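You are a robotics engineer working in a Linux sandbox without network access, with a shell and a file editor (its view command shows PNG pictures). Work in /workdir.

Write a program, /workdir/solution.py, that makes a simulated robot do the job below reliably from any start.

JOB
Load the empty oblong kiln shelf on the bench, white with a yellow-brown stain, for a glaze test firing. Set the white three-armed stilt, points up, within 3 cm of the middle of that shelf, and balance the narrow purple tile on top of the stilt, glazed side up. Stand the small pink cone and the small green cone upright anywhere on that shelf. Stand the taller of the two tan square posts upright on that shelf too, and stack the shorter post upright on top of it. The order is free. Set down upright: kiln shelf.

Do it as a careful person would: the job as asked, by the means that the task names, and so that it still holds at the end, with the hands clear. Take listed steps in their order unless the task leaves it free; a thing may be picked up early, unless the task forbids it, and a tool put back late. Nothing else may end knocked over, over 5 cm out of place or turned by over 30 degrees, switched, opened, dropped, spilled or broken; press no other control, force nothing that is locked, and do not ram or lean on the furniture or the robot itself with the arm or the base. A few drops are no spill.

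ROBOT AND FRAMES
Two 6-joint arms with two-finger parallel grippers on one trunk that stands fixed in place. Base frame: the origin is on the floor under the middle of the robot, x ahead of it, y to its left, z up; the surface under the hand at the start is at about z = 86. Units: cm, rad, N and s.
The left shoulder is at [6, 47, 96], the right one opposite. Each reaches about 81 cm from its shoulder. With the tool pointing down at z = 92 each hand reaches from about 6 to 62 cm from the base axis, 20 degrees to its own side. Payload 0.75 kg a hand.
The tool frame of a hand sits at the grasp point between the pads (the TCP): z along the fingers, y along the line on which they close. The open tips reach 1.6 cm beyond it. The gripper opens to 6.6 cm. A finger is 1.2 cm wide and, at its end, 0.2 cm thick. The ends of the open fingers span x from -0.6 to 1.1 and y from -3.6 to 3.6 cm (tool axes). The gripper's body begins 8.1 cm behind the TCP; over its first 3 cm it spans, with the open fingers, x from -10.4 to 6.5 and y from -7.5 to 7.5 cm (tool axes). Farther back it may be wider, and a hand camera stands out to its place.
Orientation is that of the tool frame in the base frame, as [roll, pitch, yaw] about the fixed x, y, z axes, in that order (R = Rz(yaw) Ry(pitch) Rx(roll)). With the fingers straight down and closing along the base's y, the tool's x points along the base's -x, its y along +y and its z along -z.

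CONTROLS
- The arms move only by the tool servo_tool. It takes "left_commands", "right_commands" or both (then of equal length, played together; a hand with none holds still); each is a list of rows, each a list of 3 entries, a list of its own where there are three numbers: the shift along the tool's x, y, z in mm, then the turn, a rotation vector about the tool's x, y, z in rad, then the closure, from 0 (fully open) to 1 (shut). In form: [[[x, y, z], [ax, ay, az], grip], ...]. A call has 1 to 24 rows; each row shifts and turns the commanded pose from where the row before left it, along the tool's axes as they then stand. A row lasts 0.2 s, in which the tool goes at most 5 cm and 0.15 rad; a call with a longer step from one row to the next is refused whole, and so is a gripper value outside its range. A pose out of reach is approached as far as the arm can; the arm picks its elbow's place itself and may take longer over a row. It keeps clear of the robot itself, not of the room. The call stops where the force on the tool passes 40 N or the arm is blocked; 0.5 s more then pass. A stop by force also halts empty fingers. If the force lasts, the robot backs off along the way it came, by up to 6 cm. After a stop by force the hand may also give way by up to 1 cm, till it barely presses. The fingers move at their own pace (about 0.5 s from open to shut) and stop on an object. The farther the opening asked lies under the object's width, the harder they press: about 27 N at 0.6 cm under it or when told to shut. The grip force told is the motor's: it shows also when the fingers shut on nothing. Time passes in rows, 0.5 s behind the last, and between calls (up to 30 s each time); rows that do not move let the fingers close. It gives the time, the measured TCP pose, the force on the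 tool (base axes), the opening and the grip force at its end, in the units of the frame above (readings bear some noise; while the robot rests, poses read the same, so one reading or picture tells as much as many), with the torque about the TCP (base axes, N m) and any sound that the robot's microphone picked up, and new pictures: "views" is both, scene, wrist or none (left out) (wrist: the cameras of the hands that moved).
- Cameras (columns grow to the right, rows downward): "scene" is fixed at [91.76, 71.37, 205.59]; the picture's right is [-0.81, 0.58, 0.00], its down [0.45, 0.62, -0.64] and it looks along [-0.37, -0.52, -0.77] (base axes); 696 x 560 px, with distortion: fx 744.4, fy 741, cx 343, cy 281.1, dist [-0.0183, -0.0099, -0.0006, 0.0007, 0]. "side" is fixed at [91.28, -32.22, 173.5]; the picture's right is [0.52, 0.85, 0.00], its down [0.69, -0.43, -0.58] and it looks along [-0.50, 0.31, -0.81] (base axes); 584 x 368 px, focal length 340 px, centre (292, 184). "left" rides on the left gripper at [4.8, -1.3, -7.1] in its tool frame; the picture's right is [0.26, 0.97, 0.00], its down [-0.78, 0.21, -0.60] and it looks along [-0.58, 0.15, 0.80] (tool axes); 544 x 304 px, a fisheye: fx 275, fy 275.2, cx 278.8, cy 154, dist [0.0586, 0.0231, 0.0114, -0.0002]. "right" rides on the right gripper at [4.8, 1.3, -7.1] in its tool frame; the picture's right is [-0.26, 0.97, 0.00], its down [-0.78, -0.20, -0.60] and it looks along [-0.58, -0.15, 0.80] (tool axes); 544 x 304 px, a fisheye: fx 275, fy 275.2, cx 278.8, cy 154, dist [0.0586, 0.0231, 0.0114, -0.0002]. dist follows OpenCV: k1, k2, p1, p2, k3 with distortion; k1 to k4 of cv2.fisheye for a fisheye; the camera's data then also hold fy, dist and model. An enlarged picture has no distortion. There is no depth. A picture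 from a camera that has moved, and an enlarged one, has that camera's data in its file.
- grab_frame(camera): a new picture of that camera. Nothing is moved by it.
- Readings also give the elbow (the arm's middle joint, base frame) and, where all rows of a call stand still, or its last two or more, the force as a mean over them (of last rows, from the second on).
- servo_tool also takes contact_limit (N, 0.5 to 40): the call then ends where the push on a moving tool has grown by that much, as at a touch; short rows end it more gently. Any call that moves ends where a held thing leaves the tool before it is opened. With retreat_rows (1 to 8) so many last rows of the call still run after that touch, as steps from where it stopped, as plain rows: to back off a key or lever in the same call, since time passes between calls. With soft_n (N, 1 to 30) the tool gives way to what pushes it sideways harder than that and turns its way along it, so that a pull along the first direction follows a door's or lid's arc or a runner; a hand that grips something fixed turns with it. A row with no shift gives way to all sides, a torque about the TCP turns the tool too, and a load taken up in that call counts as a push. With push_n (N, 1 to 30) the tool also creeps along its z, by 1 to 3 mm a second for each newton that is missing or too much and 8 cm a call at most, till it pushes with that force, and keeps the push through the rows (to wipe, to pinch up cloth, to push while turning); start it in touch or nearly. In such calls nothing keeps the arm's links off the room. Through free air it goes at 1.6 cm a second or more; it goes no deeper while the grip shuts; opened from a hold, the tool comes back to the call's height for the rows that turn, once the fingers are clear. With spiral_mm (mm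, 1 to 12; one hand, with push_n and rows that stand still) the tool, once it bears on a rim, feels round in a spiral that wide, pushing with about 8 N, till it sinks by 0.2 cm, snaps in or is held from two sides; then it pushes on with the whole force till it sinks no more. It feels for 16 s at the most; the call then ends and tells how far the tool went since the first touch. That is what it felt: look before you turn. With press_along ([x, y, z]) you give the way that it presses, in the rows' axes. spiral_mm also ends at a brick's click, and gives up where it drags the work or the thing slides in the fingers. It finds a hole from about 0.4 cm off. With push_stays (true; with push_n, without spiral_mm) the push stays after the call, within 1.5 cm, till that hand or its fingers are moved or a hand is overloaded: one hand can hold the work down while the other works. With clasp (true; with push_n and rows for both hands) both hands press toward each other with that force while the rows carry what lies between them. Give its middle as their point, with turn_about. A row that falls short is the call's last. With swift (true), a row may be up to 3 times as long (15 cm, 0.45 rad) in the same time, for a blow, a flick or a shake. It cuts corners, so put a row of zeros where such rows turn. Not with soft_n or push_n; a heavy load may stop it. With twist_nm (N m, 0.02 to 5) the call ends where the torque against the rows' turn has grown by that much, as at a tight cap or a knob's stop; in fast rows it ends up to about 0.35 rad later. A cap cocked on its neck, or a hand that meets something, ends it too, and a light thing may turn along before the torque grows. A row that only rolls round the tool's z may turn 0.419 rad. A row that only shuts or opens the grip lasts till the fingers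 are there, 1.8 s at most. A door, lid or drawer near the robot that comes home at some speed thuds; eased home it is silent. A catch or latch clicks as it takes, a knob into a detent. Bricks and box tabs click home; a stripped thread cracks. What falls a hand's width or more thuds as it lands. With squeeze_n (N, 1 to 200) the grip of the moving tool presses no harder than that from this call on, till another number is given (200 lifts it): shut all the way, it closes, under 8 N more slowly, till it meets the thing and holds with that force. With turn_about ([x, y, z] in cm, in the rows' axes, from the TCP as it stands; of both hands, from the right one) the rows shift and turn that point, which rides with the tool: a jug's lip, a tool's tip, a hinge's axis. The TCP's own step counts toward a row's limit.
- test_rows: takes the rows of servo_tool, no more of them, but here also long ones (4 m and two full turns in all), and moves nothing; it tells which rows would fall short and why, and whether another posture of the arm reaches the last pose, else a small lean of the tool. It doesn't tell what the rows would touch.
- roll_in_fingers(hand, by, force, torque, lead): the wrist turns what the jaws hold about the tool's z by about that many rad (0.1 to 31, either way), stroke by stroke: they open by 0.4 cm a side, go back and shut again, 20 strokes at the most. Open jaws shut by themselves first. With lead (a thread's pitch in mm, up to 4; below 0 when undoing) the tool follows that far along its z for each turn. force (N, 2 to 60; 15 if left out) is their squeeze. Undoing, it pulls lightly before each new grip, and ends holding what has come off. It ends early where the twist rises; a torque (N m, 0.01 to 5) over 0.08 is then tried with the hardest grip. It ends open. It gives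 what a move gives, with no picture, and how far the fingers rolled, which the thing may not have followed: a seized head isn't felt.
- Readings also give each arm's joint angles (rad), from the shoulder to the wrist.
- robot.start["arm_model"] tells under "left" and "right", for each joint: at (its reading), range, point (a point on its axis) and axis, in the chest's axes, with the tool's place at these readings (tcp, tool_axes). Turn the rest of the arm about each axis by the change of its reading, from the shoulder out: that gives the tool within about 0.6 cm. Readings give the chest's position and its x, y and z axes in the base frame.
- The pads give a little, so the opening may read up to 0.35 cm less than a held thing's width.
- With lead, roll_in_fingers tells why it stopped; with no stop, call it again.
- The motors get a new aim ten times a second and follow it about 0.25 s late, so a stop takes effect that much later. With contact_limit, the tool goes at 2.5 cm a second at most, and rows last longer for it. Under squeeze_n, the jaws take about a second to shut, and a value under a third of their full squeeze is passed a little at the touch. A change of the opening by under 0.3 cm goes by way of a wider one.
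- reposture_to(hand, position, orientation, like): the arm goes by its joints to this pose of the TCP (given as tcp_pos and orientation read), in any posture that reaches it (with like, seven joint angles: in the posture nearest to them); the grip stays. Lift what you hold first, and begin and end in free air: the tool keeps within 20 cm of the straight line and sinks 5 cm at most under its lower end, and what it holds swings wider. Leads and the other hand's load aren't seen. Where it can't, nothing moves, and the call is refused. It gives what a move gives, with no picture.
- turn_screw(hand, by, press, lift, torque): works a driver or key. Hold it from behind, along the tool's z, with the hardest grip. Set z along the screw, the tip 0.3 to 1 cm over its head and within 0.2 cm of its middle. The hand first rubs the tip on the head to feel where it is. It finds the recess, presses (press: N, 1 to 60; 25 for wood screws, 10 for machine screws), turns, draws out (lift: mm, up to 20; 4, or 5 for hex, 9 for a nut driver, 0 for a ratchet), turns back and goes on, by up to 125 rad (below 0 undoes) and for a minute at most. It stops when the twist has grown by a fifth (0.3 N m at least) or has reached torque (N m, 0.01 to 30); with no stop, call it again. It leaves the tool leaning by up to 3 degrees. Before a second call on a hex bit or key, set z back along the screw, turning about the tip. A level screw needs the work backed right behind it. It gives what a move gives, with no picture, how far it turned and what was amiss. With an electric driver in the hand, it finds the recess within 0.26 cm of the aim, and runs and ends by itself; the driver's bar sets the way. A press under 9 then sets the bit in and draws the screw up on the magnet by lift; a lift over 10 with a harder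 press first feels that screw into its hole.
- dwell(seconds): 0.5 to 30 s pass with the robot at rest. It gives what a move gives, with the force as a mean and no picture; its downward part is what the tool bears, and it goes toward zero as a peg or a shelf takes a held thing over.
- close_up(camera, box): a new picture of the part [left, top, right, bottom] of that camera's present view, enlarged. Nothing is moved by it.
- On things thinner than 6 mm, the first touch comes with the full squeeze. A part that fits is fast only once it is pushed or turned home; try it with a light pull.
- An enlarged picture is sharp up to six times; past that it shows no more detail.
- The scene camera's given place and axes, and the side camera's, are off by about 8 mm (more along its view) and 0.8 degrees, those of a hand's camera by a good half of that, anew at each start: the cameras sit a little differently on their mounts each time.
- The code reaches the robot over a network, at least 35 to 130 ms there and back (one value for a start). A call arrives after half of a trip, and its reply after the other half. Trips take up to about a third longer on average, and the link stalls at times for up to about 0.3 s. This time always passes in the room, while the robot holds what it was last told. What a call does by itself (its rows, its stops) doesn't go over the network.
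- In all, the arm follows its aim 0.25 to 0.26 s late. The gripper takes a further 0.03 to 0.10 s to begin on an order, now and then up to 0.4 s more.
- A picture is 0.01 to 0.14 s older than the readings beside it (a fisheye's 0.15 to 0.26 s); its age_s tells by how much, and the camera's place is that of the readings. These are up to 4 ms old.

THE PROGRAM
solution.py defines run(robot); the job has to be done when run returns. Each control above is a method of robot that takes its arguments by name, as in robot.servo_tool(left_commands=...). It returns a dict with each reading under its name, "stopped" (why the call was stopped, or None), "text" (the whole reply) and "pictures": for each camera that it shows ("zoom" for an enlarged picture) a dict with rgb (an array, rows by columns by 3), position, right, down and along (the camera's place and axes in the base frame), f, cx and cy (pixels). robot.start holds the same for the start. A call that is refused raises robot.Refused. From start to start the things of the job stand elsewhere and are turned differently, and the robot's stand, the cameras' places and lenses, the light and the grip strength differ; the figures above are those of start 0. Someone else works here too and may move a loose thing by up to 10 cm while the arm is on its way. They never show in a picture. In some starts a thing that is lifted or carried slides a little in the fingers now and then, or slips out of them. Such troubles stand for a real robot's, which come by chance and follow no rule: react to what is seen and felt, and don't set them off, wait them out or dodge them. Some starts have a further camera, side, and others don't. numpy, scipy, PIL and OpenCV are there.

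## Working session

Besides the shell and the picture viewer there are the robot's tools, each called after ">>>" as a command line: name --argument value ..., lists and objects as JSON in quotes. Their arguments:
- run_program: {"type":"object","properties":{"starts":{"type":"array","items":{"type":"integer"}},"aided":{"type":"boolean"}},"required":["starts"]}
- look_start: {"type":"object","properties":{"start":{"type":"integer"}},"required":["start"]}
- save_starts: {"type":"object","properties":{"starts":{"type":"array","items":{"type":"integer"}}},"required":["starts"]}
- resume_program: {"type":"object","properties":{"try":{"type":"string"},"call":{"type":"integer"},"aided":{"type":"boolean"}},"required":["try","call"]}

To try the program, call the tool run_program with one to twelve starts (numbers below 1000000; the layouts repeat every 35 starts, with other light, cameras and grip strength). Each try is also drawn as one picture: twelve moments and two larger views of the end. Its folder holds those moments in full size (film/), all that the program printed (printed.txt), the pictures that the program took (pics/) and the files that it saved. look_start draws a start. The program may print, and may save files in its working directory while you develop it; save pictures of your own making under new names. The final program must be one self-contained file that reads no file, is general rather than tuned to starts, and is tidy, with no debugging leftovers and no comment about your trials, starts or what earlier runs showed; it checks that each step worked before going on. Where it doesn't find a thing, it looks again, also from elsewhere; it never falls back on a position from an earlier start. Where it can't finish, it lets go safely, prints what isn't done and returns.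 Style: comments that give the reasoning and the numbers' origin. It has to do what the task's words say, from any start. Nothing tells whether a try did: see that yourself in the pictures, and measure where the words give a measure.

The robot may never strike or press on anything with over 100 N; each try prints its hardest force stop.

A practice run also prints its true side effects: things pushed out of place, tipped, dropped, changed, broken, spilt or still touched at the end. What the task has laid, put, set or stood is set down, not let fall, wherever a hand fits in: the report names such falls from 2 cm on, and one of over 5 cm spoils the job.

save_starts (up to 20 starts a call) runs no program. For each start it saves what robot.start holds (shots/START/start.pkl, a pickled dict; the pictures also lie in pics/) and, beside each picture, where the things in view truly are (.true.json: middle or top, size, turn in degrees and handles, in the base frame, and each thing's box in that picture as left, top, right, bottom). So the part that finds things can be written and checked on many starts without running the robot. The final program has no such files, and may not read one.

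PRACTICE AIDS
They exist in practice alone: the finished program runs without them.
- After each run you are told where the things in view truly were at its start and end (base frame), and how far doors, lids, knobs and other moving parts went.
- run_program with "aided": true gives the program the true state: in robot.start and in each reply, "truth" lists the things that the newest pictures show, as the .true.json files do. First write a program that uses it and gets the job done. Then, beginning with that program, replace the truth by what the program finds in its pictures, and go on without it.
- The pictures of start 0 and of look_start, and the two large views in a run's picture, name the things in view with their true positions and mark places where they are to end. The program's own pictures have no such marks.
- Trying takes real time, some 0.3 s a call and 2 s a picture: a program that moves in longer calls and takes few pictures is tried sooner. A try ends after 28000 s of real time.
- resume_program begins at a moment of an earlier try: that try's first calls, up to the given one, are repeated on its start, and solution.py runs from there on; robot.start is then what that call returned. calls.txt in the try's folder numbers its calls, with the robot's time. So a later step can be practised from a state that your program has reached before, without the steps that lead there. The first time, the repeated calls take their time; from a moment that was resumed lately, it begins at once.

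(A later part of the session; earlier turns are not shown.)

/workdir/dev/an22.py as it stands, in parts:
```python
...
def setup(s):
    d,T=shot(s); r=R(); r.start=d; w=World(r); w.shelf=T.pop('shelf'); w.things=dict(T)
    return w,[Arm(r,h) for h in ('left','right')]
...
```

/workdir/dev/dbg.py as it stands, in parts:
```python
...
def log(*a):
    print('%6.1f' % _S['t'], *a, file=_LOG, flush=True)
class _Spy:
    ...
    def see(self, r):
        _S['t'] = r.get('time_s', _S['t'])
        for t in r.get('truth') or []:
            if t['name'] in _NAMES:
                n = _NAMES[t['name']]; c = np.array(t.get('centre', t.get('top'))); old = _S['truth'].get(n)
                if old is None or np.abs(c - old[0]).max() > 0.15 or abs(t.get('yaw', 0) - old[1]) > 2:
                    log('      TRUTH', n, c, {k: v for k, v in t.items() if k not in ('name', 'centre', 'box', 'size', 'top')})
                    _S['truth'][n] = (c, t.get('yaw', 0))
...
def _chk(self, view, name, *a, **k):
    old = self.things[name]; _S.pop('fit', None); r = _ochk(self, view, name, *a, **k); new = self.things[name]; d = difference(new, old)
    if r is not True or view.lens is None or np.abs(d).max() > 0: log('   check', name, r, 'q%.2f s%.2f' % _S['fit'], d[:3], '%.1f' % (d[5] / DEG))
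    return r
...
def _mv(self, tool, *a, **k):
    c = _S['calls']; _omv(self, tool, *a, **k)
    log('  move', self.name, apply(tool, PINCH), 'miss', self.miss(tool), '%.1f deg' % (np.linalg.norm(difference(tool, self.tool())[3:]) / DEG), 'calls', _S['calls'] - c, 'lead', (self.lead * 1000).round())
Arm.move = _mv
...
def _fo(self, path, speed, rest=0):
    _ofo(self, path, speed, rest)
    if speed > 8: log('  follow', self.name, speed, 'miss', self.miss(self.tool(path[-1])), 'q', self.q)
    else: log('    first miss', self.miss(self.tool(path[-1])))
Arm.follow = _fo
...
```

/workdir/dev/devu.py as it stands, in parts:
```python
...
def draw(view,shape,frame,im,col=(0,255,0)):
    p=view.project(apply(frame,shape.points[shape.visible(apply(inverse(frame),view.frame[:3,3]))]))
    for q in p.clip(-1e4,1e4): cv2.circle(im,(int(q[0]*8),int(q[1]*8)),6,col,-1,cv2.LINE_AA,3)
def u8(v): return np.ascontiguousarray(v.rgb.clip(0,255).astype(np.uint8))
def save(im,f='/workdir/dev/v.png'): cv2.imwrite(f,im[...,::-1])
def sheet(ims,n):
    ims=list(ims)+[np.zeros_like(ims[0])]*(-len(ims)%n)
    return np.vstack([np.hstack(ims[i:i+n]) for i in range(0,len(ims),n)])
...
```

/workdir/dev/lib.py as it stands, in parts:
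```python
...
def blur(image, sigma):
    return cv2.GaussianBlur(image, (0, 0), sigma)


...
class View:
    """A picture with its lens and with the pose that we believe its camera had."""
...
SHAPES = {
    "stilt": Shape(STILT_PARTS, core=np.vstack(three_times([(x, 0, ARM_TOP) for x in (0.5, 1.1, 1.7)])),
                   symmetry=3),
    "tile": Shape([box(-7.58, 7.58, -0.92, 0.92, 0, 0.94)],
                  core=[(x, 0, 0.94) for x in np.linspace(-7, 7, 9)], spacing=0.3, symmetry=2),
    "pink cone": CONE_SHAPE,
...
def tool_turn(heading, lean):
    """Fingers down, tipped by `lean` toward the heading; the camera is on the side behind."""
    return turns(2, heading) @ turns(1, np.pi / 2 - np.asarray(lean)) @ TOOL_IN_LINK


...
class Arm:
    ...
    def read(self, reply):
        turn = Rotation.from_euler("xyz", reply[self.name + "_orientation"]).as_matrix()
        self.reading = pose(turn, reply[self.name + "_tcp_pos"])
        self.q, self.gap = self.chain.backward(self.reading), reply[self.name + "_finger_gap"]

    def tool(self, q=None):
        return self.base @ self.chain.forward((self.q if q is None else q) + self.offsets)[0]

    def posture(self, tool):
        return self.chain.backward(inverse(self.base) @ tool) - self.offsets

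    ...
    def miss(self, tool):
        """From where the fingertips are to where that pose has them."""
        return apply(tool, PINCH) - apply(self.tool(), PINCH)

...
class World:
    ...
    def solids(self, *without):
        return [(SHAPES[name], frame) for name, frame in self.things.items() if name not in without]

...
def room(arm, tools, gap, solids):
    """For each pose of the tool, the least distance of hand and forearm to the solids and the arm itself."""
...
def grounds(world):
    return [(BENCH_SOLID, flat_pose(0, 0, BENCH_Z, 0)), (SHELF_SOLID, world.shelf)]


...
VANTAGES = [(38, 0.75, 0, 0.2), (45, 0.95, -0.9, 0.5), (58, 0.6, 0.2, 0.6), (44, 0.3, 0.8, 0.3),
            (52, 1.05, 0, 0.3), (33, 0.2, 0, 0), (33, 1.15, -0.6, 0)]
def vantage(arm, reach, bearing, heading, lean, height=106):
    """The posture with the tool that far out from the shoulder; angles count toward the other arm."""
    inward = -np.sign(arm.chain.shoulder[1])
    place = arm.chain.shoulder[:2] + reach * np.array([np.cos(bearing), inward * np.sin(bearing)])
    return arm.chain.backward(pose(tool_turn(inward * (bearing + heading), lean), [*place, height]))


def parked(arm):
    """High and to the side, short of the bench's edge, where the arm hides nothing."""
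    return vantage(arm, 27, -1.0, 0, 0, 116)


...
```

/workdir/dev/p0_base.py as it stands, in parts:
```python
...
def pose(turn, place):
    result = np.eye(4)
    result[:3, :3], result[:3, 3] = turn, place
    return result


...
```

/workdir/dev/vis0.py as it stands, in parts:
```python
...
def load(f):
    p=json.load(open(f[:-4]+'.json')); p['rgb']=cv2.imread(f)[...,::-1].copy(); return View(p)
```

```bash
cd /workdir && cat runs/008_start1/log.txt | cut -c1-190
```

```text
   0.0       TRUTH stilt [29.1 19.  87.2] {'yaw': 2.0, 'tilt': 0, 'foot_top_z': [86.0, 88.4]}
   0.0       TRUTH shelf [53.3 13.3 88.2] {'yaw': -88.0}
   0.0       TRUTH tile [27.  -0.4 86.5] {'yaw': 92.0, 'tilt': 0, 'foot_top_z': [86.0, 87.0]}
   0.0       TRUTH pink cone [ 28.7 -15.6  87.1] {'yaw': 47.0, 'tilt': 0, 'foot_top_z': [86.0, 88.2]}
   0.0       TRUTH green cone [ 35.7 -26.4  87.1] {'yaw': -45.0, 'tilt': 0, 'foot_top_z': [86.0, 88.2]}
   0.0       TRUTH tall post [32.1 32.3 91.1] {'yaw': -27.0, 'tilt': 0, 'foot_top_z': [86.0, 96.2]}
   0.0       TRUTH short post [37.2 43.  88.5] {'yaw': 96.0, 'tilt': 0, 'foot_top_z': [86.0, 91.1]}
   0.0       TRUTH shelf [53.3 13.3 87.1] {'yaw': -88.0, 'tilt': 0, 'foot_top_z': [86.0, 88.2]}
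   2.5       TRUTH shelf [53.3 13.3 88.2] {'yaw': -88.0}
   2.5       TRUTH shelf [53.3 13.3 87.1] {'yaw': -88.0, 'tilt': 0, 'foot_top_z': [86.0, 88.2]}
   2.5   follow left 22.0 miss [-0.04  0.02 -0.04] q [ 0.64 -0.24  1.49 -0.    1.89  0.  ]
   7.0       TRUTH shelf [53.3 13.3 88.2] {'yaw': -88.0}
   7.0       TRUTH shelf [53.3 13.3 87.1] {'yaw': -88.0, 'tilt': 0, 'foot_top_z': [86.0, 88.2]}
   7.0   follow left 22.0 miss [0.16 0.08 0.17] q [-1.01 -0.25  1.51  0.01  1.89 -0.01]
  10.4       TRUTH shelf [53.3 13.3 88.2] {'yaw': -88.0}
  10.4   follow right 22.0 miss [ 0.08  0.17 -0.06] q [ 1.1  -0.25  1.5  -0.    1.89  0.  ]
  17.0   follow right 22.0 miss [0.19 0.37 0.81] q [-1.03 -0.23  1.51  0.02  1.89 -0.02]
  17.0    search stilt (28.35 19.00 86.00 y2) 1.1s
  17.0    search tile (26.75 -0.43 86.00 y91) 0.6s
  17.0    search pink cone (28.30 -15.65 86.00 y46) 1.2s
  17.0    search green cone (35.28 -26.48 86.00 y-52) 0.6s
  17.0    search tall post (32.08 32.28 86.00 y63) 0.5s
  17.0    search short post (37.26 42.96 86.00 y6) 0.4s
  17.0 map 12s shelf (53.20 13.08 86.00 y91) stilt(28.35 19.00 86.00 y2) tile(26.75 -0.43 86.00 y91) pink cone(28.30 -15.65 86.00 y46) green cone(35.28 -26.48 86.00 y-52) tall post(32.08 32.
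  30.2   gap 6.6 -> 6.59 c16
  36.5       TRUTH shelf [53.3 13.3 87.1] {'yaw': -88.0, 'tilt': 0, 'foot_top_z': [86.0, 88.2]}
  36.5   follow left 22.0 miss [ 0.02 -0.2   0.3 ] q [ 0.75 -0.06  1.66 -0.    1.35 -0.  ]
  37.2       TRUTH shelf [53.3 13.3 88.2] {'yaw': -88.0}
  37.2       TRUTH shelf [53.3 13.3 87.1] {'yaw': -88.0, 'tilt': 0, 'foot_top_z': [86.0, 88.2]}
  37.2       TRUTH shelf [53.3 13.3 88.2] {'yaw': -88.0}
  37.2       TRUTH shelf [53.3 13.3 87.1] {'yaw': -88.0, 'tilt': 0, 'foot_top_z': [86.0, 88.2]}
  37.2   look left v001 c20 was off [-0.19 -0.3   0.03] [-2.    1.45  1.81] deg sd 0.02 
  41.6       TRUTH shelf [53.3 13.3 88.2] {'yaw': -88.0}
  41.6       TRUTH shelf [53.3 13.3 87.1] {'yaw': -88.0, 'tilt': 0, 'foot_top_z': [86.0, 88.2]}
  41.6   follow left 22.0 miss [ 0.02 -0.02  0.32] q [ 1.14  0.14  1.49 -0.46  1.31  1.16]
  42.4       TRUTH shelf [53.3 13.3 88.2] {'yaw': -88.0}
  42.4       TRUTH shelf [53.3 13.3 87.1] {'yaw': -88.0, 'tilt': 0, 'foot_top_z': [86.0, 88.2]}
  42.4       TRUTH shelf [53.3 13.3 88.2] {'yaw': -88.0}
  42.4       TRUTH shelf [53.3 13.3 87.1] {'yaw': -88.0, 'tilt': 0, 'foot_top_z': [86.0, 88.2]}
  42.4   look left v002 c23 was off [-0.12  0.09  0.01] [-0.11 -0.04 -0.13] deg sd 0.02 
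  42.4 TROUBLE the left arm has no free way c23
  48.0       TRUTH shelf [53.3 13.3 88.2] {'yaw': -88.0}
  48.0   follow left 22.0 miss [-0.    0.04  0.12] q [ 1.15 -0.24  1.5  -0.01  1.89  0.01]
  54.9   follow left 22.0 miss [ 0.06  0.19 -0.16] q [-1.01 -0.25  1.5   0.01  1.89 -0.01]
  56.1   gap 6.6 -> 6.59 c27
  62.2       TRUTH shelf [53.3 13.3 87.1] {'yaw': -88.0, 'tilt': 0, 'foot_top_z': [86.0, 88.2]}
  62.2   follow left 22.0 miss [-0.08 -0.33  0.04] q [ 0.74 -0.07  1.66 -0.    1.35 -0.  ]
  63.0       TRUTH shelf [53.3 13.3 88.2] {'yaw': -88.0}
  63.0       TRUTH shelf [53.3 13.3 87.1] {'yaw': -88.0, 'tilt': 0, 'foot_top_z': [86.0, 88.2]}
  63.0       TRUTH shelf [53.3 13.3 88.2] {'yaw': -88.0}
  63.0       TRUTH shelf [53.3 13.3 87.1] {'yaw': -88.0, 'tilt': 0, 'foot_top_z': [86.0, 88.2]}
  63.0   look left v003 c31 was off [ 0.05 -0.09 -0.02] [-0.03 -0.    0.06] deg sd 0.02 
  66.4       TRUTH shelf [53.3 13.3 88.2] {'yaw': -88.0}
  66.4       TRUTH shelf [53.3 13.3 87.1] {'yaw': -88.0, 'tilt': 0, 'foot_top_z': [86.0, 88.2]}
  66.4   follow left 22.0 miss [-0.21 -0.02  0.01] q [ 0.74 -0.24  1.49  0.    1.89 -0.  ]
  69.3       TRUTH shelf [53.3 13.3 88.2] {'yaw': -88.0}
  72.1   follow left 22.0 miss [0.25 0.39 0.22] q [-1.01 -0.26  1.52  0.01  1.89 -0.01]
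  73.3   gap 6.6 -> 6.58 c35
  79.4       TRUTH shelf [53.3 13.3 87.1] {'yaw': -88.0, 'tilt': 0, 'foot_top_z': [86.0, 88.2]}
  79.4   follow right 22.0 miss [ 0.04  0.2  -0.14] q [ 0.74 -0.07  1.66  0.01  1.34 -0.  ]
  80.2       TRUTH shelf [53.3 13.3 88.2] {'yaw': -88.0}
  80.2       TRUTH shelf [53.3 13.3 87.1] {'yaw': -88.0, 'tilt': 0, 'foot_top_z': [86.0, 88.2]}
  80.2       TRUTH shelf [53.3 13.3 88.2] {'yaw': -88.0}
  80.2       TRUTH shelf [53.3 13.3 87.1] {'yaw': -88.0, 'tilt': 0, 'foot_top_z': [86.0, 88.2]}
  80.2   look right v004 c39 was off [-0.3  -0.51 -0.21] [-1.75  0.71  0.7 ] deg sd 0.02 
  84.4       TRUTH shelf [53.3 13.3 88.2] {'yaw': -88.0}
  84.4       TRUTH shelf [53.3 13.3 87.1] {'yaw': -88.0, 'tilt': 0, 'foot_top_z': [86.0, 88.2]}
  84.4   follow right 22.0 miss [ 0.11  0.12 -0.06] q [ 1.14  0.12  1.5  -0.45  1.3   1.17]
  85.1       TRUTH shelf [53.3 13.3 88.2] {'yaw': -88.0}
  85.1       TRUTH shelf [53.3 13.3 87.1] {'yaw': -88.0, 'tilt': 0, 'foot_top_z': [86.0, 88.2]}
  85.1       TRUTH shelf [53.3 13.3 88.2] {'yaw': -88.0}
  85.1       TRUTH shelf [53.3 13.3 87.1] {'yaw': -88.0, 'tilt': 0, 'foot_top_z': [86.0, 88.2]}
  85.1   look right v005 c42 was off [-0.01  0.03 -0.15] [-0.41  0.03  0.21] deg sd 0.02 
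  85.1 TROUBLE the right arm has no free way c42
  90.5       TRUTH shelf [53.3 13.3 88.2] {'yaw': -88.0}
  90.5   follow right 22.0 miss [ 0.22  0.11 -0.04] q [ 1.14 -0.25  1.5   0.    1.89  0.01]
  97.5   follow right 22.0 miss [0.21 0.55 0.92] q [-1.03 -0.23  1.51  0.02  1.88 -0.03]
  98.6   gap 6.6 -> 6.58 c46
 104.8       TRUTH shelf [53.3 13.3 87.1] {'yaw': -88.0, 'tilt': 0, 'foot_top_z': [86.0, 88.2]}
 104.8   follow right 22.0 miss [ 0.12  0.36 -0.05] q [ 0.74 -0.08  1.67  0.01  1.34 -0.01]
 105.5       TRUTH shelf [53.3 13.3 88.2] {'yaw': -88.0}
 105.5       TRUTH shelf [53.3 13.3 87.1] {'yaw': -88.0, 'tilt': 0, 'foot_top_z': [86.0, 88.2]}
 105.5       TRUTH shelf [53.3 13.3 88.2] {'yaw': -88.0}
 105.5       TRUTH shelf [53.3 13.3 87.1] {'yaw': -88.0, 'tilt': 0, 'foot_top_z': [86.0, 88.2]}
 105.5   look right v006 c50 was off [0.02 0.02 0.07] [ 0.07  0.1  -0.12] deg sd 0.02 
 109.0       TRUTH shelf [53.3 13.3 88.2] {'yaw': -88.0}
 109.0   follow right 22.0 miss [-0.    0.38  0.14] q [ 0.72 -0.26  1.51  0.01  1.88 -0.01]
 115.0   follow right 22.0 miss [-0.08  0.76  1.26] q [-1.03 -0.22  1.52  0.02  1.87 -0.02]
 115.0   scene v007 c54
 115.0    check tall post True q0.95 s1.00 [0. 0. 0.] 0.0
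 115.0    check green cone True q0.91 s1.00 [0. 0. 0.] 0.0
 115.0    check stilt True q0.81 s1.00 [0. 0. 0.] 0.0
 115.0    check pink cone True q0.87 s1.00 [0. 0. 0.] 0.0
 115.0    check tile True q1.00 s1.00 [0. 0. 0.] 0.0
 115.0    check short post True q0.96 s1.00 [0. 0. 0.] 0.0
 115.0 PLAN stilt 1.5 1s left (28.35 19.00 86.00 y2) -> (53.20 13.08 88.20 y-75) lean 20 at [-1.05 -1.82  0.36] c54
 119.8       TRUTH shelf [53.3 13.3 87.1] {'yaw': -88.0, 'tilt': 0, 'foot_top_z': [86.0, 88.2]}
 123.0       TRUTH shelf [53.3 13.3 88.2] {'yaw': -88.0}
 123.0       TRUTH shelf [53.3 13.3 87.1] {'yaw': -88.0, 'tilt': 0, 'foot_top_z': [86.0, 88.2]}
 123.0   follow left 22.0 miss [ 0.05 -0.06  0.08] q [ 1.14  0.14  1.71 -0.32  1.41  2.27]
 124.2       TRUTH shelf [53.3 13.3 88.2] {'yaw': -88.0}
 124.2       TRUTH shelf [53.3 13.3 87.1] {'yaw': -88.0, 'tilt': 0, 'foot_top_z': [86.0, 88.2]}
 124.2   follow left 22.0 miss [ 0.06 -0.05  0.26] q [ 1.14  0.26  1.71 -0.32  1.41  2.27]
 124.9       TRUTH shelf [53.3 13.3 88.2] {'yaw': -88.0}
 124.9       TRUTH shelf [53.3 13.3 87.1] {'yaw': -88.0, 'tilt': 0, 'foot_top_z': [86.0, 88.2]}
 124.9       TRUTH shelf [53.3 13.3 88.2] {'yaw': -88.0}
 124.9       TRUTH shelf [53.3 13.3 87.1] {'yaw': -88.0, 'tilt': 0, 'foot_top_z': [86.0, 88.2]}
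 124.9   look left v008 c59 was off [-0.25  0.12 -0.02] [-0.06 -0.01  0.02] deg sd 0.02 
 124.9    check stilt True q0.98 s1.00 [ 0.09  0.   -0.  ] -0.1
 127.4       TRUTH shelf [53.3 13.3 88.2] {'yaw': -88.0}
 127.4       TRUTH shelf [53.3 13.3 87.1] {'yaw': -88.0, 'tilt': 0, 'foot_top_z': [86.0, 88.2]}
 127.4   gap 3.6 -> 3.6 c60
 128.7       TRUTH shelf [53.3 13.3 88.2] {'yaw': -88.0}
 128.7       TRUTH shelf [53.3 13.3 87.1] {'yaw': -88.0, 'tilt': 0, 'foot_top_z': [86.0, 88.2]}
 128.7     first miss [-0.07  0.07  0.22]
 128.7   move left [26.99 16.3  91.86] miss [-0.07  0.07  0.22] 0.4 deg calls 1 lead [-1. -8.  5.  3. -2. -1.]
 130.9       TRUTH shelf [53.3 13.3 88.2] {'yaw': -88.0}
 130.9       TRUTH shelf [53.3 13.3 87.1] {'yaw': -88.0, 'tilt': 0, 'foot_top_z': [86.0, 88.2]}
 130.9     first miss [ 0.01 -0.12 -0.27]
 132.0       TRUTH shelf [53.3 13.3 88.2] {'yaw': -88.0}
 132.0       TRUTH shelf [53.3 13.3 87.1] {'yaw': -88.0, 'tilt': 0, 'foot_top_z': [86.0, 88.2]}
 132.0   move left [27.3  16.88 88.14] miss [ 0.02 -0.18  0.07] 0.4 deg calls 2 lead [ 0. -1. -1.  5. -6. -1.]
 132.8       TRUTH shelf [53.3 13.3 88.2] {'yaw': -88.0}
 132.8       TRUTH shelf [53.3 13.3 87.1] {'yaw': -88.0, 'tilt': 0, 'foot_top_z': [86.0, 88.2]}
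 132.8       TRUTH shelf [53.3 13.3 88.2] {'yaw': -88.0}
 132.8       TRUTH shelf [53.3 13.3 87.1] {'yaw': -88.0, 'tilt': 0, 'foot_top_z': [86.0, 88.2]}
 132.8   look left v009 c65 was off [-0.02 -0.    0.02] [-0.08 -0.02 -0.05] deg sd 0.02 
 132.8    check stilt True q0.96 s0.69 [-0.01  0.05 -0.  ] 0.1
 135.9       TRUTH shelf [53.3 13.3 88.2] {'yaw': -88.0}
 135.9       TRUTH shelf [53.3 13.3 87.1] {'yaw': -88.0, 'tilt': 0, 'foot_top_z': [86.0, 88.2]}
 135.9     first miss [-0.01  0.11 -0.02]
 135.9   move left [27.44 17.2  86.36] miss [-0.01  0.11 -0.02] 0.2 deg calls 1 lead [-0. -4.  4.  4. -9.  2.]
 137.2       TRUTH shelf [53.3 13.3 88.2] {'yaw': -88.0}
 137.2       TRUTH shelf [53.3 13.3 87.1] {'yaw': -88.0, 'tilt': 0, 'foot_top_z': [86.0, 88.2]}
 137.2   gap 0 -> 1.08 c67
 139.0       TRUTH stilt [29.2 19.  88.5] {'yaw': 4.0, 'tilt': 1, 'foot_top_z': [87.2, 89.8]}
 139.0       TRUTH shelf [53.3 13.3 88.2] {'yaw': -88.0}
 139.0       TRUTH shelf [53.3 13.3 87.1] {'yaw': -88.0, 'tilt': 0, 'foot_top_z': [86.0, 88.2]}
 139.0     first miss [ 0.05 -0.01  0.22]
 139.0   move left [27.45 17.08 87.88] miss [ 0.05 -0.01  0.22] 0.3 deg calls 1 lead [ 0. -5. -1.  1. -1. -2.]
 139.8       TRUTH shelf [53.3 13.3 88.2] {'yaw': -88.0}
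 139.8       TRUTH shelf [53.3 13.3 87.1] {'yaw': -88.0, 'tilt': 0, 'foot_top_z': [86.0, 88.2]}
 139.8       TRUTH shelf [53.3 13.3 88.2] {'yaw': -88.0}
 139.8       TRUTH shelf [53.3 13.3 87.1] {'yaw': -88.0, 'tilt': 0, 'foot_top_z': [86.0, 88.2]}
 139.8   look left v010 c70 was off [-0.04 -0.02  0.03] [0.01 0.14 0.05] deg sd 0.05 
 139.8    in hand q0.96 s0.15 [-0.02 -0.04 -0.11] [-0.24  0.41 -0.77] gap 1.08 (28.50 19.05 87.36 y3)
 144.7       TRUTH stilt [41.5 16.  91. ] {'yaw': -35.0, 'tilt': 0, 'foot_top_z': [89.8, 92.2]}
 144.7       TRUTH shelf [53.3 13.3 88.2] {'yaw': -88.0}
 144.7       TRUTH shelf [53.3 13.3 87.1] {'yaw': -88.0, 'tilt': 0, 'foot_top_z': [86.0, 88.2]}
 149.1       TRUTH stilt [53.5 12.8 90.9] {'yaw': -75.0, 'tilt': 0, 'foot_top_z': [89.7, 92.2]}
 149.1       TRUTH shelf [53.3 13.3 88.2] {'yaw': -88.0}
 149.1       TRUTH shelf [53.3 13.3 87.1] {'yaw': -88.0, 'tilt': 0, 'foot_top_z': [86.0, 88.2]}
 149.1   follow left 11.0 miss [ 0.03 -0.02  0.01] q [ 0.7   0.55  1.29 -0.21  0.98  0.46]
 149.8       TRUTH shelf [53.3 13.3 88.2] {'yaw': -88.0}
 149.8       TRUTH shelf [53.3 13.3 87.1] {'yaw': -88.0, 'tilt': 0, 'foot_top_z': [86.0, 88.2]}
 149.8       TRUTH shelf [53.3 13.3 88.2] {'yaw': -88.0}
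 149.8       TRUTH shelf [53.3 13.3 87.1] {'yaw': -88.0, 'tilt': 0, 'foot_top_z': [86.0, 88.2]}
 149.8   look left v011 c74 was off [0.32 0.03 0.04] [ 0.06 -0.04 -0.1 ] deg sd 0.01 
 149.8    in hand q0.93 s0.16 [-0.21  0.14  0.55] [-0.33 -4.45  1.21] gap 1.07 (53.86 13.15 89.45 y-76 t4.5)
 152.9       TRUTH stilt [52.9 12.7 91.2] {'yaw': -74.0, 'tilt': 4, 'foot_top_z': [89.7, 92.7]}
 152.9       TRUTH shelf [53.3 13.3 88.2] {'yaw': -88.0}
 152.9       TRUTH shelf [53.3 13.3 87.1] {'yaw': -88.0, 'tilt': 0, 'foot_top_z': [86.0, 88.2]}
 152.9     first miss [-0.04  0.02  0.02]
 152.9   move left [50.72 13.58 90.44] miss [-0.04  0.02  0.02] 0.2 deg calls 1 lead [ 2. -3. -6. -3.  5.  2.]
 154.6       TRUTH stilt [53.  12.8 90.3] {'yaw': -74.0, 'tilt': 5, 'foot_top_z': [88.8, 91.9]}
 154.6       TRUTH shelf [53.3 13.3 88.2] {'yaw': -88.0}
 154.6       TRUTH shelf [53.3 13.3 87.1] {'yaw': -88.0, 'tilt': 0, 'foot_top_z': [86.0, 88.2]}
 154.6     first miss [-0.02 -0.07 -0.17]
 155.8       TRUTH shelf [53.3 13.3 88.2] {'yaw': -88.0}
 155.8       TRUTH shelf [53.3 13.3 87.1] {'yaw': -88.0, 'tilt': 0, 'foot_top_z': [86.0, 88.2]}
 155.8   move left [50.72 13.58 89.44] miss [-0.11 -0.04 -0.02] 0.3 deg calls 2 lead [ 3. -5.  4.  2. -6. -6.]
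 157.5       TRUTH stilt [53.  12.7 89.7] {'yaw': -74.0, 'tilt': 4, 'foot_top_z': [88.2, 91.2]}
 157.5       TRUTH shelf [53.3 13.3 88.2] {'yaw': -88.0}
 157.5       TRUTH shelf [53.3 13.3 87.1] {'yaw': -88.0, 'tilt': 0, 'foot_top_z': [86.0, 88.2]}
 157.5     first miss [-0.01  0.04 -0.07]
 157.5   move left [50.72 13.58 88.88] miss [-0.01  0.04 -0.07] 0.1 deg calls 1 lead [  3.  -6.   7.   1. -10.  -3.]
 158.9       TRUTH stilt [52.9 12.7 89.4] {'yaw': -74.0, 'tilt': 0, 'foot_top_z': [88.2, 90.6]}
 158.9       TRUTH shelf [53.3 13.3 88.2] {'yaw': -88.0}
 158.9       TRUTH shelf [53.3 13.3 87.1] {'yaw': -88.0, 'tilt': 0, 'foot_top_z': [86.0, 88.2]}
 158.9   gap 3.6 -> 3.61 c79
 161.9       TRUTH shelf [53.3 13.3 88.2] {'yaw': -88.0}
 161.9       TRUTH shelf [53.3 13.3 87.1] {'yaw': -88.0, 'tilt': 0, 'foot_top_z': [86.0, 88.2]}
 161.9     first miss [ 0.05 -0.03  0.73]
 161.9   move left [49.93 13.72 94.23] miss [ 0.05 -0.03  0.73] 0.9 deg calls 1 lead [  4. -14.   4.  -4.  -6.   5.]
 162.7       TRUTH shelf [53.3 13.3 88.2] {'yaw': -88.0}
 162.7       TRUTH shelf [53.3 13.3 87.1] {'yaw': -88.0, 'tilt': 0, 'foot_top_z': [86.0, 88.2]}
 162.7       TRUTH shelf [53.3 13.3 88.2] {'yaw': -88.0}
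 162.7       TRUTH shelf [53.3 13.3 87.1] {'yaw': -88.0, 'tilt': 0, 'foot_top_z': [86.0, 88.2]}
 162.7   look left v012 c82 was off [-0.05  0.03  0.01] [-0.04  0.03 -0.  ] deg sd 0.01 
 162.7    check stilt True q0.77 s0.80 [-0.35 -0.03 -0.  ] 1.2
 168.0       TRUTH shelf [53.3 13.3 88.2] {'yaw': -88.0}
 168.0       TRUTH shelf [53.3 13.3 87.1] {'yaw': -88.0, 'tilt': 0, 'foot_top_z': [86.0, 88.2]}
 168.0   follow left 22.0 miss [ 0.17 -0.16 -0.3 ] q [ 0.7  -0.26  1.5  -0.    1.89  0.01]
 171.0       TRUTH shelf [53.3 13.3 88.2] {'yaw': -88.0}
 173.7   follow left 22.0 miss [-0.13 -0.06  0.23] q [-1.01 -0.24  1.5   0.01  1.89 -0.01]
 173.7   scene v013 c86
 173.7    check stilt True q0.78 s1.00 [0. 0. 0.] 0.0
 173.7    check tall post True q0.95 s1.00 [0. 0. 0.] 0.0
 173.7    check green cone True q0.90 s1.00 [0. 0. 0.] 0.0
 173.7    check pink cone True q0.87 s1.00 [0. 0. 0.] 0.0
 173.7    check tile True q1.00 s1.00 [0. 0. 0.] 0.0
 173.7    check short post True q0.96 s1.00 [0. 0. 0.] 0.0
 173.7 PLAN tile 3.7 0s left (26.75 -0.43 86.00 y91) -> (53.23 13.44 89.29 y136) lean 10 at [4.8 0.  0.3] c86
 178.8       TRUTH shelf [53.3 13.3 87.1] {'yaw': -88.0, 'tilt': 0, 'foot_top_z': [86.0, 88.2]}
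 182.8       TRUTH shelf [53.3 13.3 88.2] {'yaw': -88.0}
 182.8       TRUTH shelf [53.3 13.3 87.1] {'yaw': -88.0, 'tilt': 0, 'foot_top_z': [86.0, 88.2]}
 182.8   follow left 22.0 miss [-0.02 -0.2  -0.27] q [ 1.09  0.33  1.56  0.04  1.1  -0.51]
 183.5       TRUTH shelf [53.3 13.3 88.2] {'yaw': -88.0}
 183.5       TRUTH shelf [53.3 13.3 87.1] {'yaw': -88.0, 'tilt': 0, 'foot_top_z': [86.0, 88.2]}
 183.5       TRUTH shelf [53.3 13.3 88.2] {'yaw': -88.0}
 183.5       TRUTH shelf [53.3 13.3 87.1] {'yaw': -88.0, 'tilt': 0, 'foot_top_z': [86.0, 88.2]}
 183.5   look left v014 c90 was off [ 0.06 -0.25 -0.04] [ 0.12 -0.06  0.15] deg sd 0.02 
 183.5    check tile True q0.98 s1.00 [ 0.04  0.01 -0.  ] 0.1
 186.3       TRUTH shelf [53.3 13.3 88.2] {'yaw': -88.0}
 186.3       TRUTH shelf [53.3 13.3 87.1] {'yaw': -88.0, 'tilt': 0, 'foot_top_z': [86.0, 88.2]}
 186.3   gap 4.3 -> 4.26 c91
 187.7       TRUTH shelf [53.3 13.3 88.2] {'yaw': -88.0}
 187.7       TRUTH shelf [53.3 13.3 87.1] {'yaw': -88.0, 'tilt': 0, 'foot_top_z': [86.0, 88.2]}
 187.7     first miss [ 0.08 -0.22  0.13]
 187.7   move left [26.67  4.85 91.8 ] miss [ 0.08 -0.22  0.13] 0.7 deg calls 1 lead [  0. -10.  -6.   7.  -2.  -1.]
 189.9       TRUTH shelf [53.3 13.3 88.2] {'yaw': -88.0}
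 189.9       TRUTH shelf [53.3 13.3 87.1] {'yaw': -88.0, 'tilt': 0, 'foot_top_z': [86.0, 88.2]}
 189.9     first miss [ 0.03  0.16 -0.6 ]
 191.0       TRUTH shelf [53.3 13.3 88.2] {'yaw': -88.0}
 191.0       TRUTH shelf [53.3 13.3 87.1] {'yaw': -88.0, 'tilt': 0, 'foot_top_z': [86.0, 88.2]}
 191.0   move left [26.68  4.53 88.09] miss [ 0.14  0.11 -0.08] 0.3 deg calls 2 lead [-5. -0. -3.  9. -4. -2.]
 191.8       TRUTH shelf [53.3 13.3 88.2] {'yaw': -88.0}
 191.8       TRUTH shelf [53.3 13.3 87.1] {'yaw': -88.0, 'tilt': 0, 'foot_top_z': [86.0, 88.2]}
 191.8       TRUTH shelf [53.3 13.3 88.2] {'yaw': -88.0}
 191.8       TRUTH shelf [53.3 13.3 87.1] {'yaw': -88.0, 'tilt': 0, 'foot_top_z': [86.0, 88.2]}
 191.8   look left v015 c96 was off [-0.   -0.02 -0.  ] [ 0.   -0.03 -0.14] deg sd 0.02 
 191.8    check tile True q0.99 s1.00 [-0.01  0.01 -0.  ] 0.1
 195.1       TRUTH shelf [53.3 13.3 88.2] {'yaw': -88.0}
 195.1       TRUTH shelf [53.3 13.3 87.1] {'yaw': -88.0, 'tilt': 0, 'foot_top_z': [86.0, 88.2]}
 195.1     first miss [-0.05 -0.29  0.13]
 196.2       TRUTH shelf [53.3 13.3 88.2] {'yaw': -88.0}
 196.2       TRUTH shelf [53.3 13.3 87.1] {'yaw': -88.0, 'tilt': 0, 'foot_top_z': [86.0, 88.2]}
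 197.4       TRUTH shelf [53.3 13.3 88.2] {'yaw': -88.0}
 197.4       TRUTH shelf [53.3 13.3 87.1] {'yaw': -88.0, 'tilt': 0, 'foot_top_z': [86.0, 88.2]}
 198.5       TRUTH shelf [53.3 13.3 88.2] {'yaw': -88.0}
 198.5       TRUTH shelf [53.3 13.3 87.1] {'yaw': -88.0, 'tilt': 0, 'foot_top_z': [86.0, 88.2]}
 199.7       TRUTH shelf [53.3 13.3 88.2] {'yaw': -88.0}
 199.7       TRUTH shelf [53.3 13.3 87.1] {'yaw': -88.0, 'tilt': 0, 'foot_top_z': [86.0, 88.2]}
 199.7   move left [26.66  4.38 86.3 ] miss [0.01 0.02 0.13] 0.2 deg calls 5 lead [  7.  -2. -20.   2.   8.   9.]
 201.0       TRUTH shelf [53.3 13.3 88.2] {'yaw': -88.0}
 201.0       TRUTH shelf [53.3 13.3 87.1] {'yaw': -88.0, 'tilt': 0, 'foot_top_z': [86.0, 88.2]}
 201.0   gap 0 -> 1.79 c102
 203.2       TRUTH shelf [53.3 13.3 88.2] {'yaw': -88.0}
 203.2       TRUTH tile [26.9 -0.7 89. ] {'yaw': 93.0, 'tilt': 0, 'foot_top_z': [88.4, 89.6]}
 203.2       TRUTH shelf [53.3 13.3 87.1] {'yaw': -88.0, 'tilt': 0, 'foot_top_z': [86.0, 88.2]}
 203.2     first miss [0.05 0.3  0.02]
 203.2   move left [26.64  4.35 88.67] miss [0.05 0.3  0.02] 0.7 deg calls 1 lead [  3. -12.  -5.   6.  -2.  -5.]
 203.9       TRUTH shelf [53.3 13.3 88.2] {'yaw': -88.0}
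 203.9       TRUTH shelf [53.3 13.3 87.1] {'yaw': -88.0, 'tilt': 0, 'foot_top_z': [86.0, 88.2]}
 203.9       TRUTH shelf [53.3 13.3 88.2] {'yaw': -88.0}
 203.9       TRUTH shelf [53.3 13.3 87.1] {'yaw': -88.0, 'tilt': 0, 'foot_top_z': [86.0, 88.2]}
 203.9   look left v016 c105 was off [-0.03 -0.01  0.02] [0.07 0.03 0.04] deg sd 0.03 
 203.9    in hand q0.93 s0.56 [-0.12 -0.04 -0.01] [-0.62 -0.33 -0.09] gap 1.79 (26.62 -0.63 88.54 y92)
 208.2       TRUTH shelf [53.3 13.3 88.2] {'yaw': -88.0}
 208.2       TRUTH tile [40.1  6.4 90.6] {'yaw': 114.0, 'tilt': 0, 'foot_top_z': [90.1, 91.2]}
 208.2       TRUTH shelf [53.3 13.3 87.1] {'yaw': -88.0, 'tilt': 0, 'foot_top_z': [86.0, 88.2]}
 211.6       TRUTH shelf [53.3 13.3 88.2] {'yaw': -88.0}
 211.6       TRUTH tile [53.3 13.6 92.7] {'yaw': 136.0, 'tilt': 1, 'foot_top_z': [92.1, 93.3]}
 211.6       TRUTH shelf [53.3 13.3 87.1] {'yaw': -88.0, 'tilt': 0, 'foot_top_z': [86.0, 88.2]}
 211.6   follow left 11.0 miss [-0.03  0.12 -0.4 ] q [ 0.59  0.53  1.22  0.01  1.22 -0.23]
 212.3       TRUTH shelf [53.3 13.3 88.2] {'yaw': -88.0}
 212.3       TRUTH shelf [53.3 13.3 87.1] {'yaw': -88.0, 'tilt': 0, 'foot_top_z': [86.0, 88.2]}
 212.3       TRUTH shelf [53.3 13.3 88.2] {'yaw': -88.0}
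 212.3       TRUTH shelf [53.3 13.3 87.1] {'yaw': -88.0, 'tilt': 0, 'foot_top_z': [86.0, 88.2]}
 212.3   look left v017 c109 was off [ 0.07  0.09 -0.03] [-0.17  0.03 -0.01] deg sd 0.01 
 212.3    check stilt None q0.00 s0.00 [0. 0. 0.] 0.0
 212.3    in hand q0.98 s0.53 [-0.1  -0.   -0.05] [-0.54  0.55  0.16] gap 1.79 (53.25 13.38 92.22 y136)
 215.1       TRUTH shelf [53.3 13.3 88.2] {'yaw': -88.0}
 215.1       TRUTH tile [53.2 13.7 91.9] {'yaw': 137.0, 'tilt': 1, 'foot_top_z': [91.3, 92.5]}
 215.1       TRUTH shelf [53.3 13.3 87.1] {'yaw': -88.0, 'tilt': 0, 'foot_top_z': [86.0, 88.2]}
 215.1     first miss [0.05 0.03 0.37]
 216.3       TRUTH shelf [53.3 13.3 88.2] {'yaw': -88.0}
 216.3       TRUTH shelf [53.3 13.3 87.1] {'yaw': -88.0, 'tilt': 0, 'foot_top_z': [86.0, 88.2]}
 217.4       TRUTH shelf [53.3 13.3 88.2] {'yaw': -88.0}
 217.4       TRUTH tile [53.1 13.9 92.3] {'yaw': 137.0, 'tilt': 1, 'foot_top_z': [91.7, 92.8]}
 217.4       TRUTH shelf [53.3 13.3 87.1] {'yaw': -88.0, 'tilt': 0, 'foot_top_z': [86.0, 88.2]}
 217.4   move left [49.66 16.91 91.85] miss [ 0.08 -0.1  -0.03] 0.3 deg calls 3 lead [  4. -10. -15.  -2.   8.   5.]
 218.2       TRUTH shelf [53.3 13.3 88.2] {'yaw': -88.0}
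 218.2       TRUTH shelf [53.3 13.3 87.1] {'yaw': -88.0, 'tilt': 0, 'foot_top_z': [86.0, 88.2]}
 218.2       TRUTH shelf [53.3 13.3 88.2] {'yaw': -88.0}
 218.2       TRUTH shelf [53.3 13.3 87.1] {'yaw': -88.0, 'tilt': 0, 'foot_top_z': [86.0, 88.2]}
 218.2   look left v018 c114 was off [ 0.01 -0.01  0.01] [-0.04  0.02  0.02] deg sd 0.01 
 218.2    check stilt None q0.00 s0.00 [0. 0. 0.] 0.0
 218.2    in hand q0.98 s0.53 [ 0.  0. -0.] [-0.13  0.03  0.06] gap 1.79 (53.03 13.62 91.82 y137)
 221.9       TRUTH shelf [53.3 13.3 88.2] {'yaw': -88.0}
 221.9       TRUTH tile [53.4 13.7 91. ] {'yaw': 137.0, 'tilt': 1, 'foot_top_z': [90.3, 91.6]}
 221.9       TRUTH shelf [53.3 13.3 87.1] {'yaw': -88.0, 'tilt': 0, 'foot_top_z': [86.0, 88.2]}
 221.9     first miss [-0.1   0.1  -0.67]
 223.1       TRUTH shelf [53.3 13.3 88.2] {'yaw': -88.0}
 223.1       TRUTH tile [53.3 13.7 90.4] {'yaw': 137.0, 'tilt': 1, 'foot_top_z': [89.9, 91.0]}
 223.1       TRUTH shelf [53.3 13.3 87.1] {'yaw': -88.0, 'tilt': 0, 'foot_top_z': [86.0, 88.2]}
 224.2       TRUTH shelf [53.3 13.3 88.2] {'yaw': -88.0}
 224.2       TRUTH tile [53.1 13.7 90.2] {'yaw': 136.0, 'tilt': 1, 'foot_top_z': [89.6, 90.8]}
 224.2       TRUTH shelf [53.3 13.3 87.1] {'yaw': -88.0, 'tilt': 0, 'foot_top_z': [86.0, 88.2]}
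 224.2   move left [49.66 16.9  89.85] miss [0.13 0.06 0.05] 0.4 deg calls 3 lead [ 1. -4. -4. -3. -4. -2.]
 226.0       TRUTH shelf [53.3 13.3 88.2] {'yaw': -88.0}
 226.0       TRUTH tile [53.2 13.8 89.9] {'yaw': 136.0, 'tilt': 1, 'foot_top_z': [89.3, 90.5]}
 226.0       TRUTH shelf [53.3 13.3 87.1] {'yaw': -88.0, 'tilt': 0, 'foot_top_z': [86.0, 88.2]}
 226.0     first miss [-0.01 -0.01 -0.21]
 227.2       TRUTH shelf [53.3 13.3 88.2] {'yaw': -88.0}
 227.2       TRUTH shelf [53.3 13.3 87.1] {'yaw': -88.0, 'tilt': 0, 'foot_top_z': [86.0, 88.2]}
 228.3       TRUTH shelf [53.3 13.3 88.2] {'yaw': -88.0}
 228.3       TRUTH shelf [53.3 13.3 87.1] {'yaw': -88.0, 'tilt': 0, 'foot_top_z': [86.0, 88.2]}
 228.3   move left [49.66 16.9  89.29] miss [-0.11  0.01 -0.17] 0.5 deg calls 3 lead [ 3.  7. -9. -3.  5.  6.]
 229.7       TRUTH shelf [53.3 13.3 88.2] {'yaw': -88.0}
 229.7       TRUTH shelf [53.3 13.3 87.1] {'yaw': -88.0, 'tilt': 0, 'foot_top_z': [86.0, 88.2]}
 229.7   gap 4.3 -> 4.31 c121
 232.7       TRUTH shelf [53.3 13.3 88.2] {'yaw': -88.0}
 232.7       TRUTH shelf [53.3 13.3 87.1] {'yaw': -88.0, 'tilt': 0, 'foot_top_z': [86.0, 88.2]}
 232.7     first miss [ 0.07 -0.07  0.96]
 232.7   move left [49.38 17.33 94.5 ] miss [ 0.07 -0.07  0.96] 1.2 deg calls 1 lead [ 2. -8. -8. -2.  3.  5.]
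 233.4       TRUTH shelf [53.3 13.3 88.2] {'yaw': -88.0}
 233.4       TRUTH shelf [53.3 13.3 87.1] {'yaw': -88.0, 'tilt': 0, 'foot_top_z': [86.0, 88.2]}
 233.4       TRUTH shelf [53.3 13.3 88.2] {'yaw': -88.0}
 233.4       TRUTH shelf [53.3 13.3 87.1] {'yaw': -88.0, 'tilt': 0, 'foot_top_z': [86.0, 88.2]}
 233.4   look left v019 c124 was off [-0.04  0.02 -0.13] [-0.01  0.03 -0.2 ] deg sd 0.01 
 233.4    check tile True q0.99 s1.00 [0.05 0.05 0.  ] -0.0
 238.5       TRUTH shelf [53.3 13.3 88.2] {'yaw': -88.0}
 238.5       TRUTH shelf [53.3 13.3 87.1] {'yaw': -88.0, 'tilt': 0, 'foot_top_z': [86.0, 88.2]}
 238.5   follow left 22.0 miss [ 0.11 -0.15 -0.46] q [ 0.59 -0.26  1.49 -0.    1.89  0.  ]
 243.1       TRUTH shelf [53.3 13.3 88.2] {'yaw': -88.0}
 243.1   follow left 22.0 miss [0.   0.01 0.14] q [-1.01 -0.24  1.5   0.01  1.89 -0.  ]
 243.1   scene v020 c127
 243.1    check tile True q0.97 s1.00 [0. 0. 0.] 0.0
 243.1    check tall post True q0.94 s1.00 [0. 0. 0.] 0.0
 243.1    check green cone True q0.89 s1.00 [0. 0. 0.] 0.0
 243.1    check pink cone True q0.87 s1.00 [0. 0. 0.] 0.0
 243.1    check short post True q0.96 s1.00 [0. 0. 0.] 0.0
 243.1 PLAN pink cone 1.1 1s right (28.30 -15.65 86.00 y46) -> (46.64 -6.33 88.20 y30) lean 20 at [0.   0.   0.36] c127
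 243.1 TROUBLE the right arm has no free way c127
 243.1   scene v021 c128
 243.1    check tile True q0.97 s1.00 [0. 0. 0.] 0.0
 243.1    check tall post True q0.94 s1.00 [0. 0. 0.] 0.0
 243.1    check green cone True q0.89 s1.00 [0. 0. 0.] 0.0
 243.1    check pink cone True q0.87 s1.00 [0. 0. 0.] 0.0
 243.1    check short post True q0.96 s1.00 [0. 0. 0.] 0.0
 243.1 PLAN pink cone 1.1 0s right (28.30 -15.65 86.00 y46) -> (46.64 -6.33 88.20 y30) lean 20 at [0.   0.   0.36] c128
 243.1 TROUBLE the right arm has no free way c128
 243.1   scene v022 c129
 243.1    check tile True q0.97 s1.00 [0. 0. 0.] 0.0
 243.1    check tall post True q0.94 s1.00 [0. 0. 0.] 0.0
 243.1    check green cone True q0.90 s1.00 [0. 0. 0.] 0.0
 243.1    check pink cone True q0.87 s1.00 [0. 0. 0.] 0.0
 243.1    check short post True q0.96 s1.00 [0. 0. 0.] 0.0
 243.1 PLAN pink cone 1.1 0s right (28.30 -15.65 86.00 y46) -> (46.64 -6.33 88.20 y30) lean 20 at [0.   0.   0.36] c129
 243.1 TROUBLE the right arm has no free way c129
 243.1   scene v023 c130
 243.1    check tile True q0.97 s1.00 [0. 0. 0.] 0.0
 243.1    check tall post True q0.95 s1.00 [0. 0. 0.] 0.0
 243.1    check green cone True q0.91 s1.00 [0. 0. 0.] 0.0
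 243.1    check pink cone True q0.87 s1.00 [0. 0. 0.] 0.0
 243.1    check short post True q0.96 s1.00 [0. 0. 0.] 0.0
 243.1 PLAN pink cone 1.1 0s right (28.30 -15.65 86.00 y46) -> (46.64 -6.33 88.20 y30) lean 20 at [0.   0.   0.36] c130
 243.1 TROUBLE the right arm has no free way c130
 243.1 END shelf (53.20 13.08 86.00 y91) pink cone(28.30 -15.65 86.00 y46) green cone(35.28 -26.48 86.00 y-52) tall post(32.08 32.28 86.00 y63) short post(37.26 42.96 86.00 y6) stilt(52.85 1
```

View /workdir/runs/008_start1/film.png

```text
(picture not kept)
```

```bash
cd /workdir && python - <<'EOF'
p='dev/dbg.py'; s=open(p).read()
s=s.replace("if t['name'] in _NAMES:\n","if t['name'] in _NAMES and 'centre' in t:\n")
s=s.replace("log('      TRUTH', n, c, {k: v for k, v in t.items() if k not in ('name', 'centre', 'box', 'size', 'top')})","log('      TRUTH', n, c, 'y%s t%s' % (t.get('yaw'), t.get('tilt')), 'foot', t['foot_top_z'][0])")
s=s.replace("    if r is not True or view.lens is None or np.abs(d).max() > 0:","    if r is not True or view.lens is None or np.abs(d).max() > 1e-6:")
s=s.replace("    else: log('    first miss', self.miss(self.tool(path[-1])))","    else: _S['first'] = self.miss(self.tool(path[-1]))")
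s=s.replace("'miss', self.miss(tool), '%.1f deg'","'first', _S.get('first'), 'miss', self.miss(tool), '%.1f deg'")
s=s.replace("if speed > 8: log(","if 8 < speed < 15: log(")
open(p,'w').write(s)
EOF
cat >> dev/devu.py <<'EOF'
def load_view(run,n):
    d=pickle.load(open(glob.glob(f'/workdir/runs/{run}')[0]+'/v%03d.pkl'%n,'rb')); v=View.__new__(View)
    v.rgb=cv2.imdecode(d['rgb'],1).astype(np.float32); v.size=np.array(v.rgb.shape[1::-1]); v.smooth=blur(v.rgb,0.8)
    v.usable=np.unpackbits(d['usable'])[:v.size.prod()].reshape(v.rgb.shape[:2])>0
    for k in ('frame','focal','centre','lens','dist','wood'): setattr(v,k,d[k])
    return v,d
def overlay(run,n):
    v,d=load_view(run,n); im=u8(v)
    for k,f in d['things'].items(): draw(v,SHAPES[k],f,im)
    if d['held']: draw(v,SHAPES[d['held'][0]],d['held'][1],im,(255,0,0))
    cv2.putText(im,str(n),(5,20),0,0.7,(255,255,0),2); return im
EOF
cat > dev/show.py <<'EOF'
from devu import *
ims=[overlay(sys.argv[1],int(n)) for n in sys.argv[2:]]
ims=[cv2.resize(i,(480,int(480*i.shape[0]/i.shape[1])),interpolation=cv2.INTER_AREA) if len(ims)>2 else i for i in ims]
h=max(i.shape[0] for i in ims); w=max(i.shape[1] for i in ims)
save(sheet([np.pad(i,((0,h-i.shape[0]),(0,w-i.shape[1]),(0,0))) for i in ims],min(3,len(ims))))
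EOF
cd dev; python show.py 008_start1 8 10 11 12 17 19; python - <<'EOF'
from an22 import *
w,arms=setup(1); a=arms[0]; a.q=vantage(a,*VANTAGES[1]); g=vantage(a,*VANTAGES[2])
T=a.tool(np.linspace(a.q,g,12)); print(room(a,T,6.6,[])); print(room(a,T,6.6,w.solids()+grounds(w)))
a=arms[1]; a.q=parked(a); g=a.posture(pose(tool_turn(0.8,0.35),[27,-17,96])); T=a.tool(np.linspace(a.q,g,22)); print(room(a,T,6.6,[])); print(room(a,T,6.6,w.solids()+grounds(w)))
EOF
```

```text
[4.   4.   3.78 3.39 3.7  3.84 3.79 3.56 3.16 2.8  3.04 3.11]
[4.   4.   3.78 3.39 3.7  3.84 3.79 3.56 3.16 2.8  3.04 3.11]
[3.39 3.59 3.75 3.9  4.   4.   4.   4.   4.   4.   4.   4.   3.95 3.81 3.65 3.46 3.24 3.   2.73 2.44 2.18 2.59]
[3.39 3.59 3.75 3.9  4.   4.   4.   4.   4.   4.   4.   4.   3.95 3.81 3.65 3.46 3.24 3.   2.73 2.44 2.18 2.38]
```

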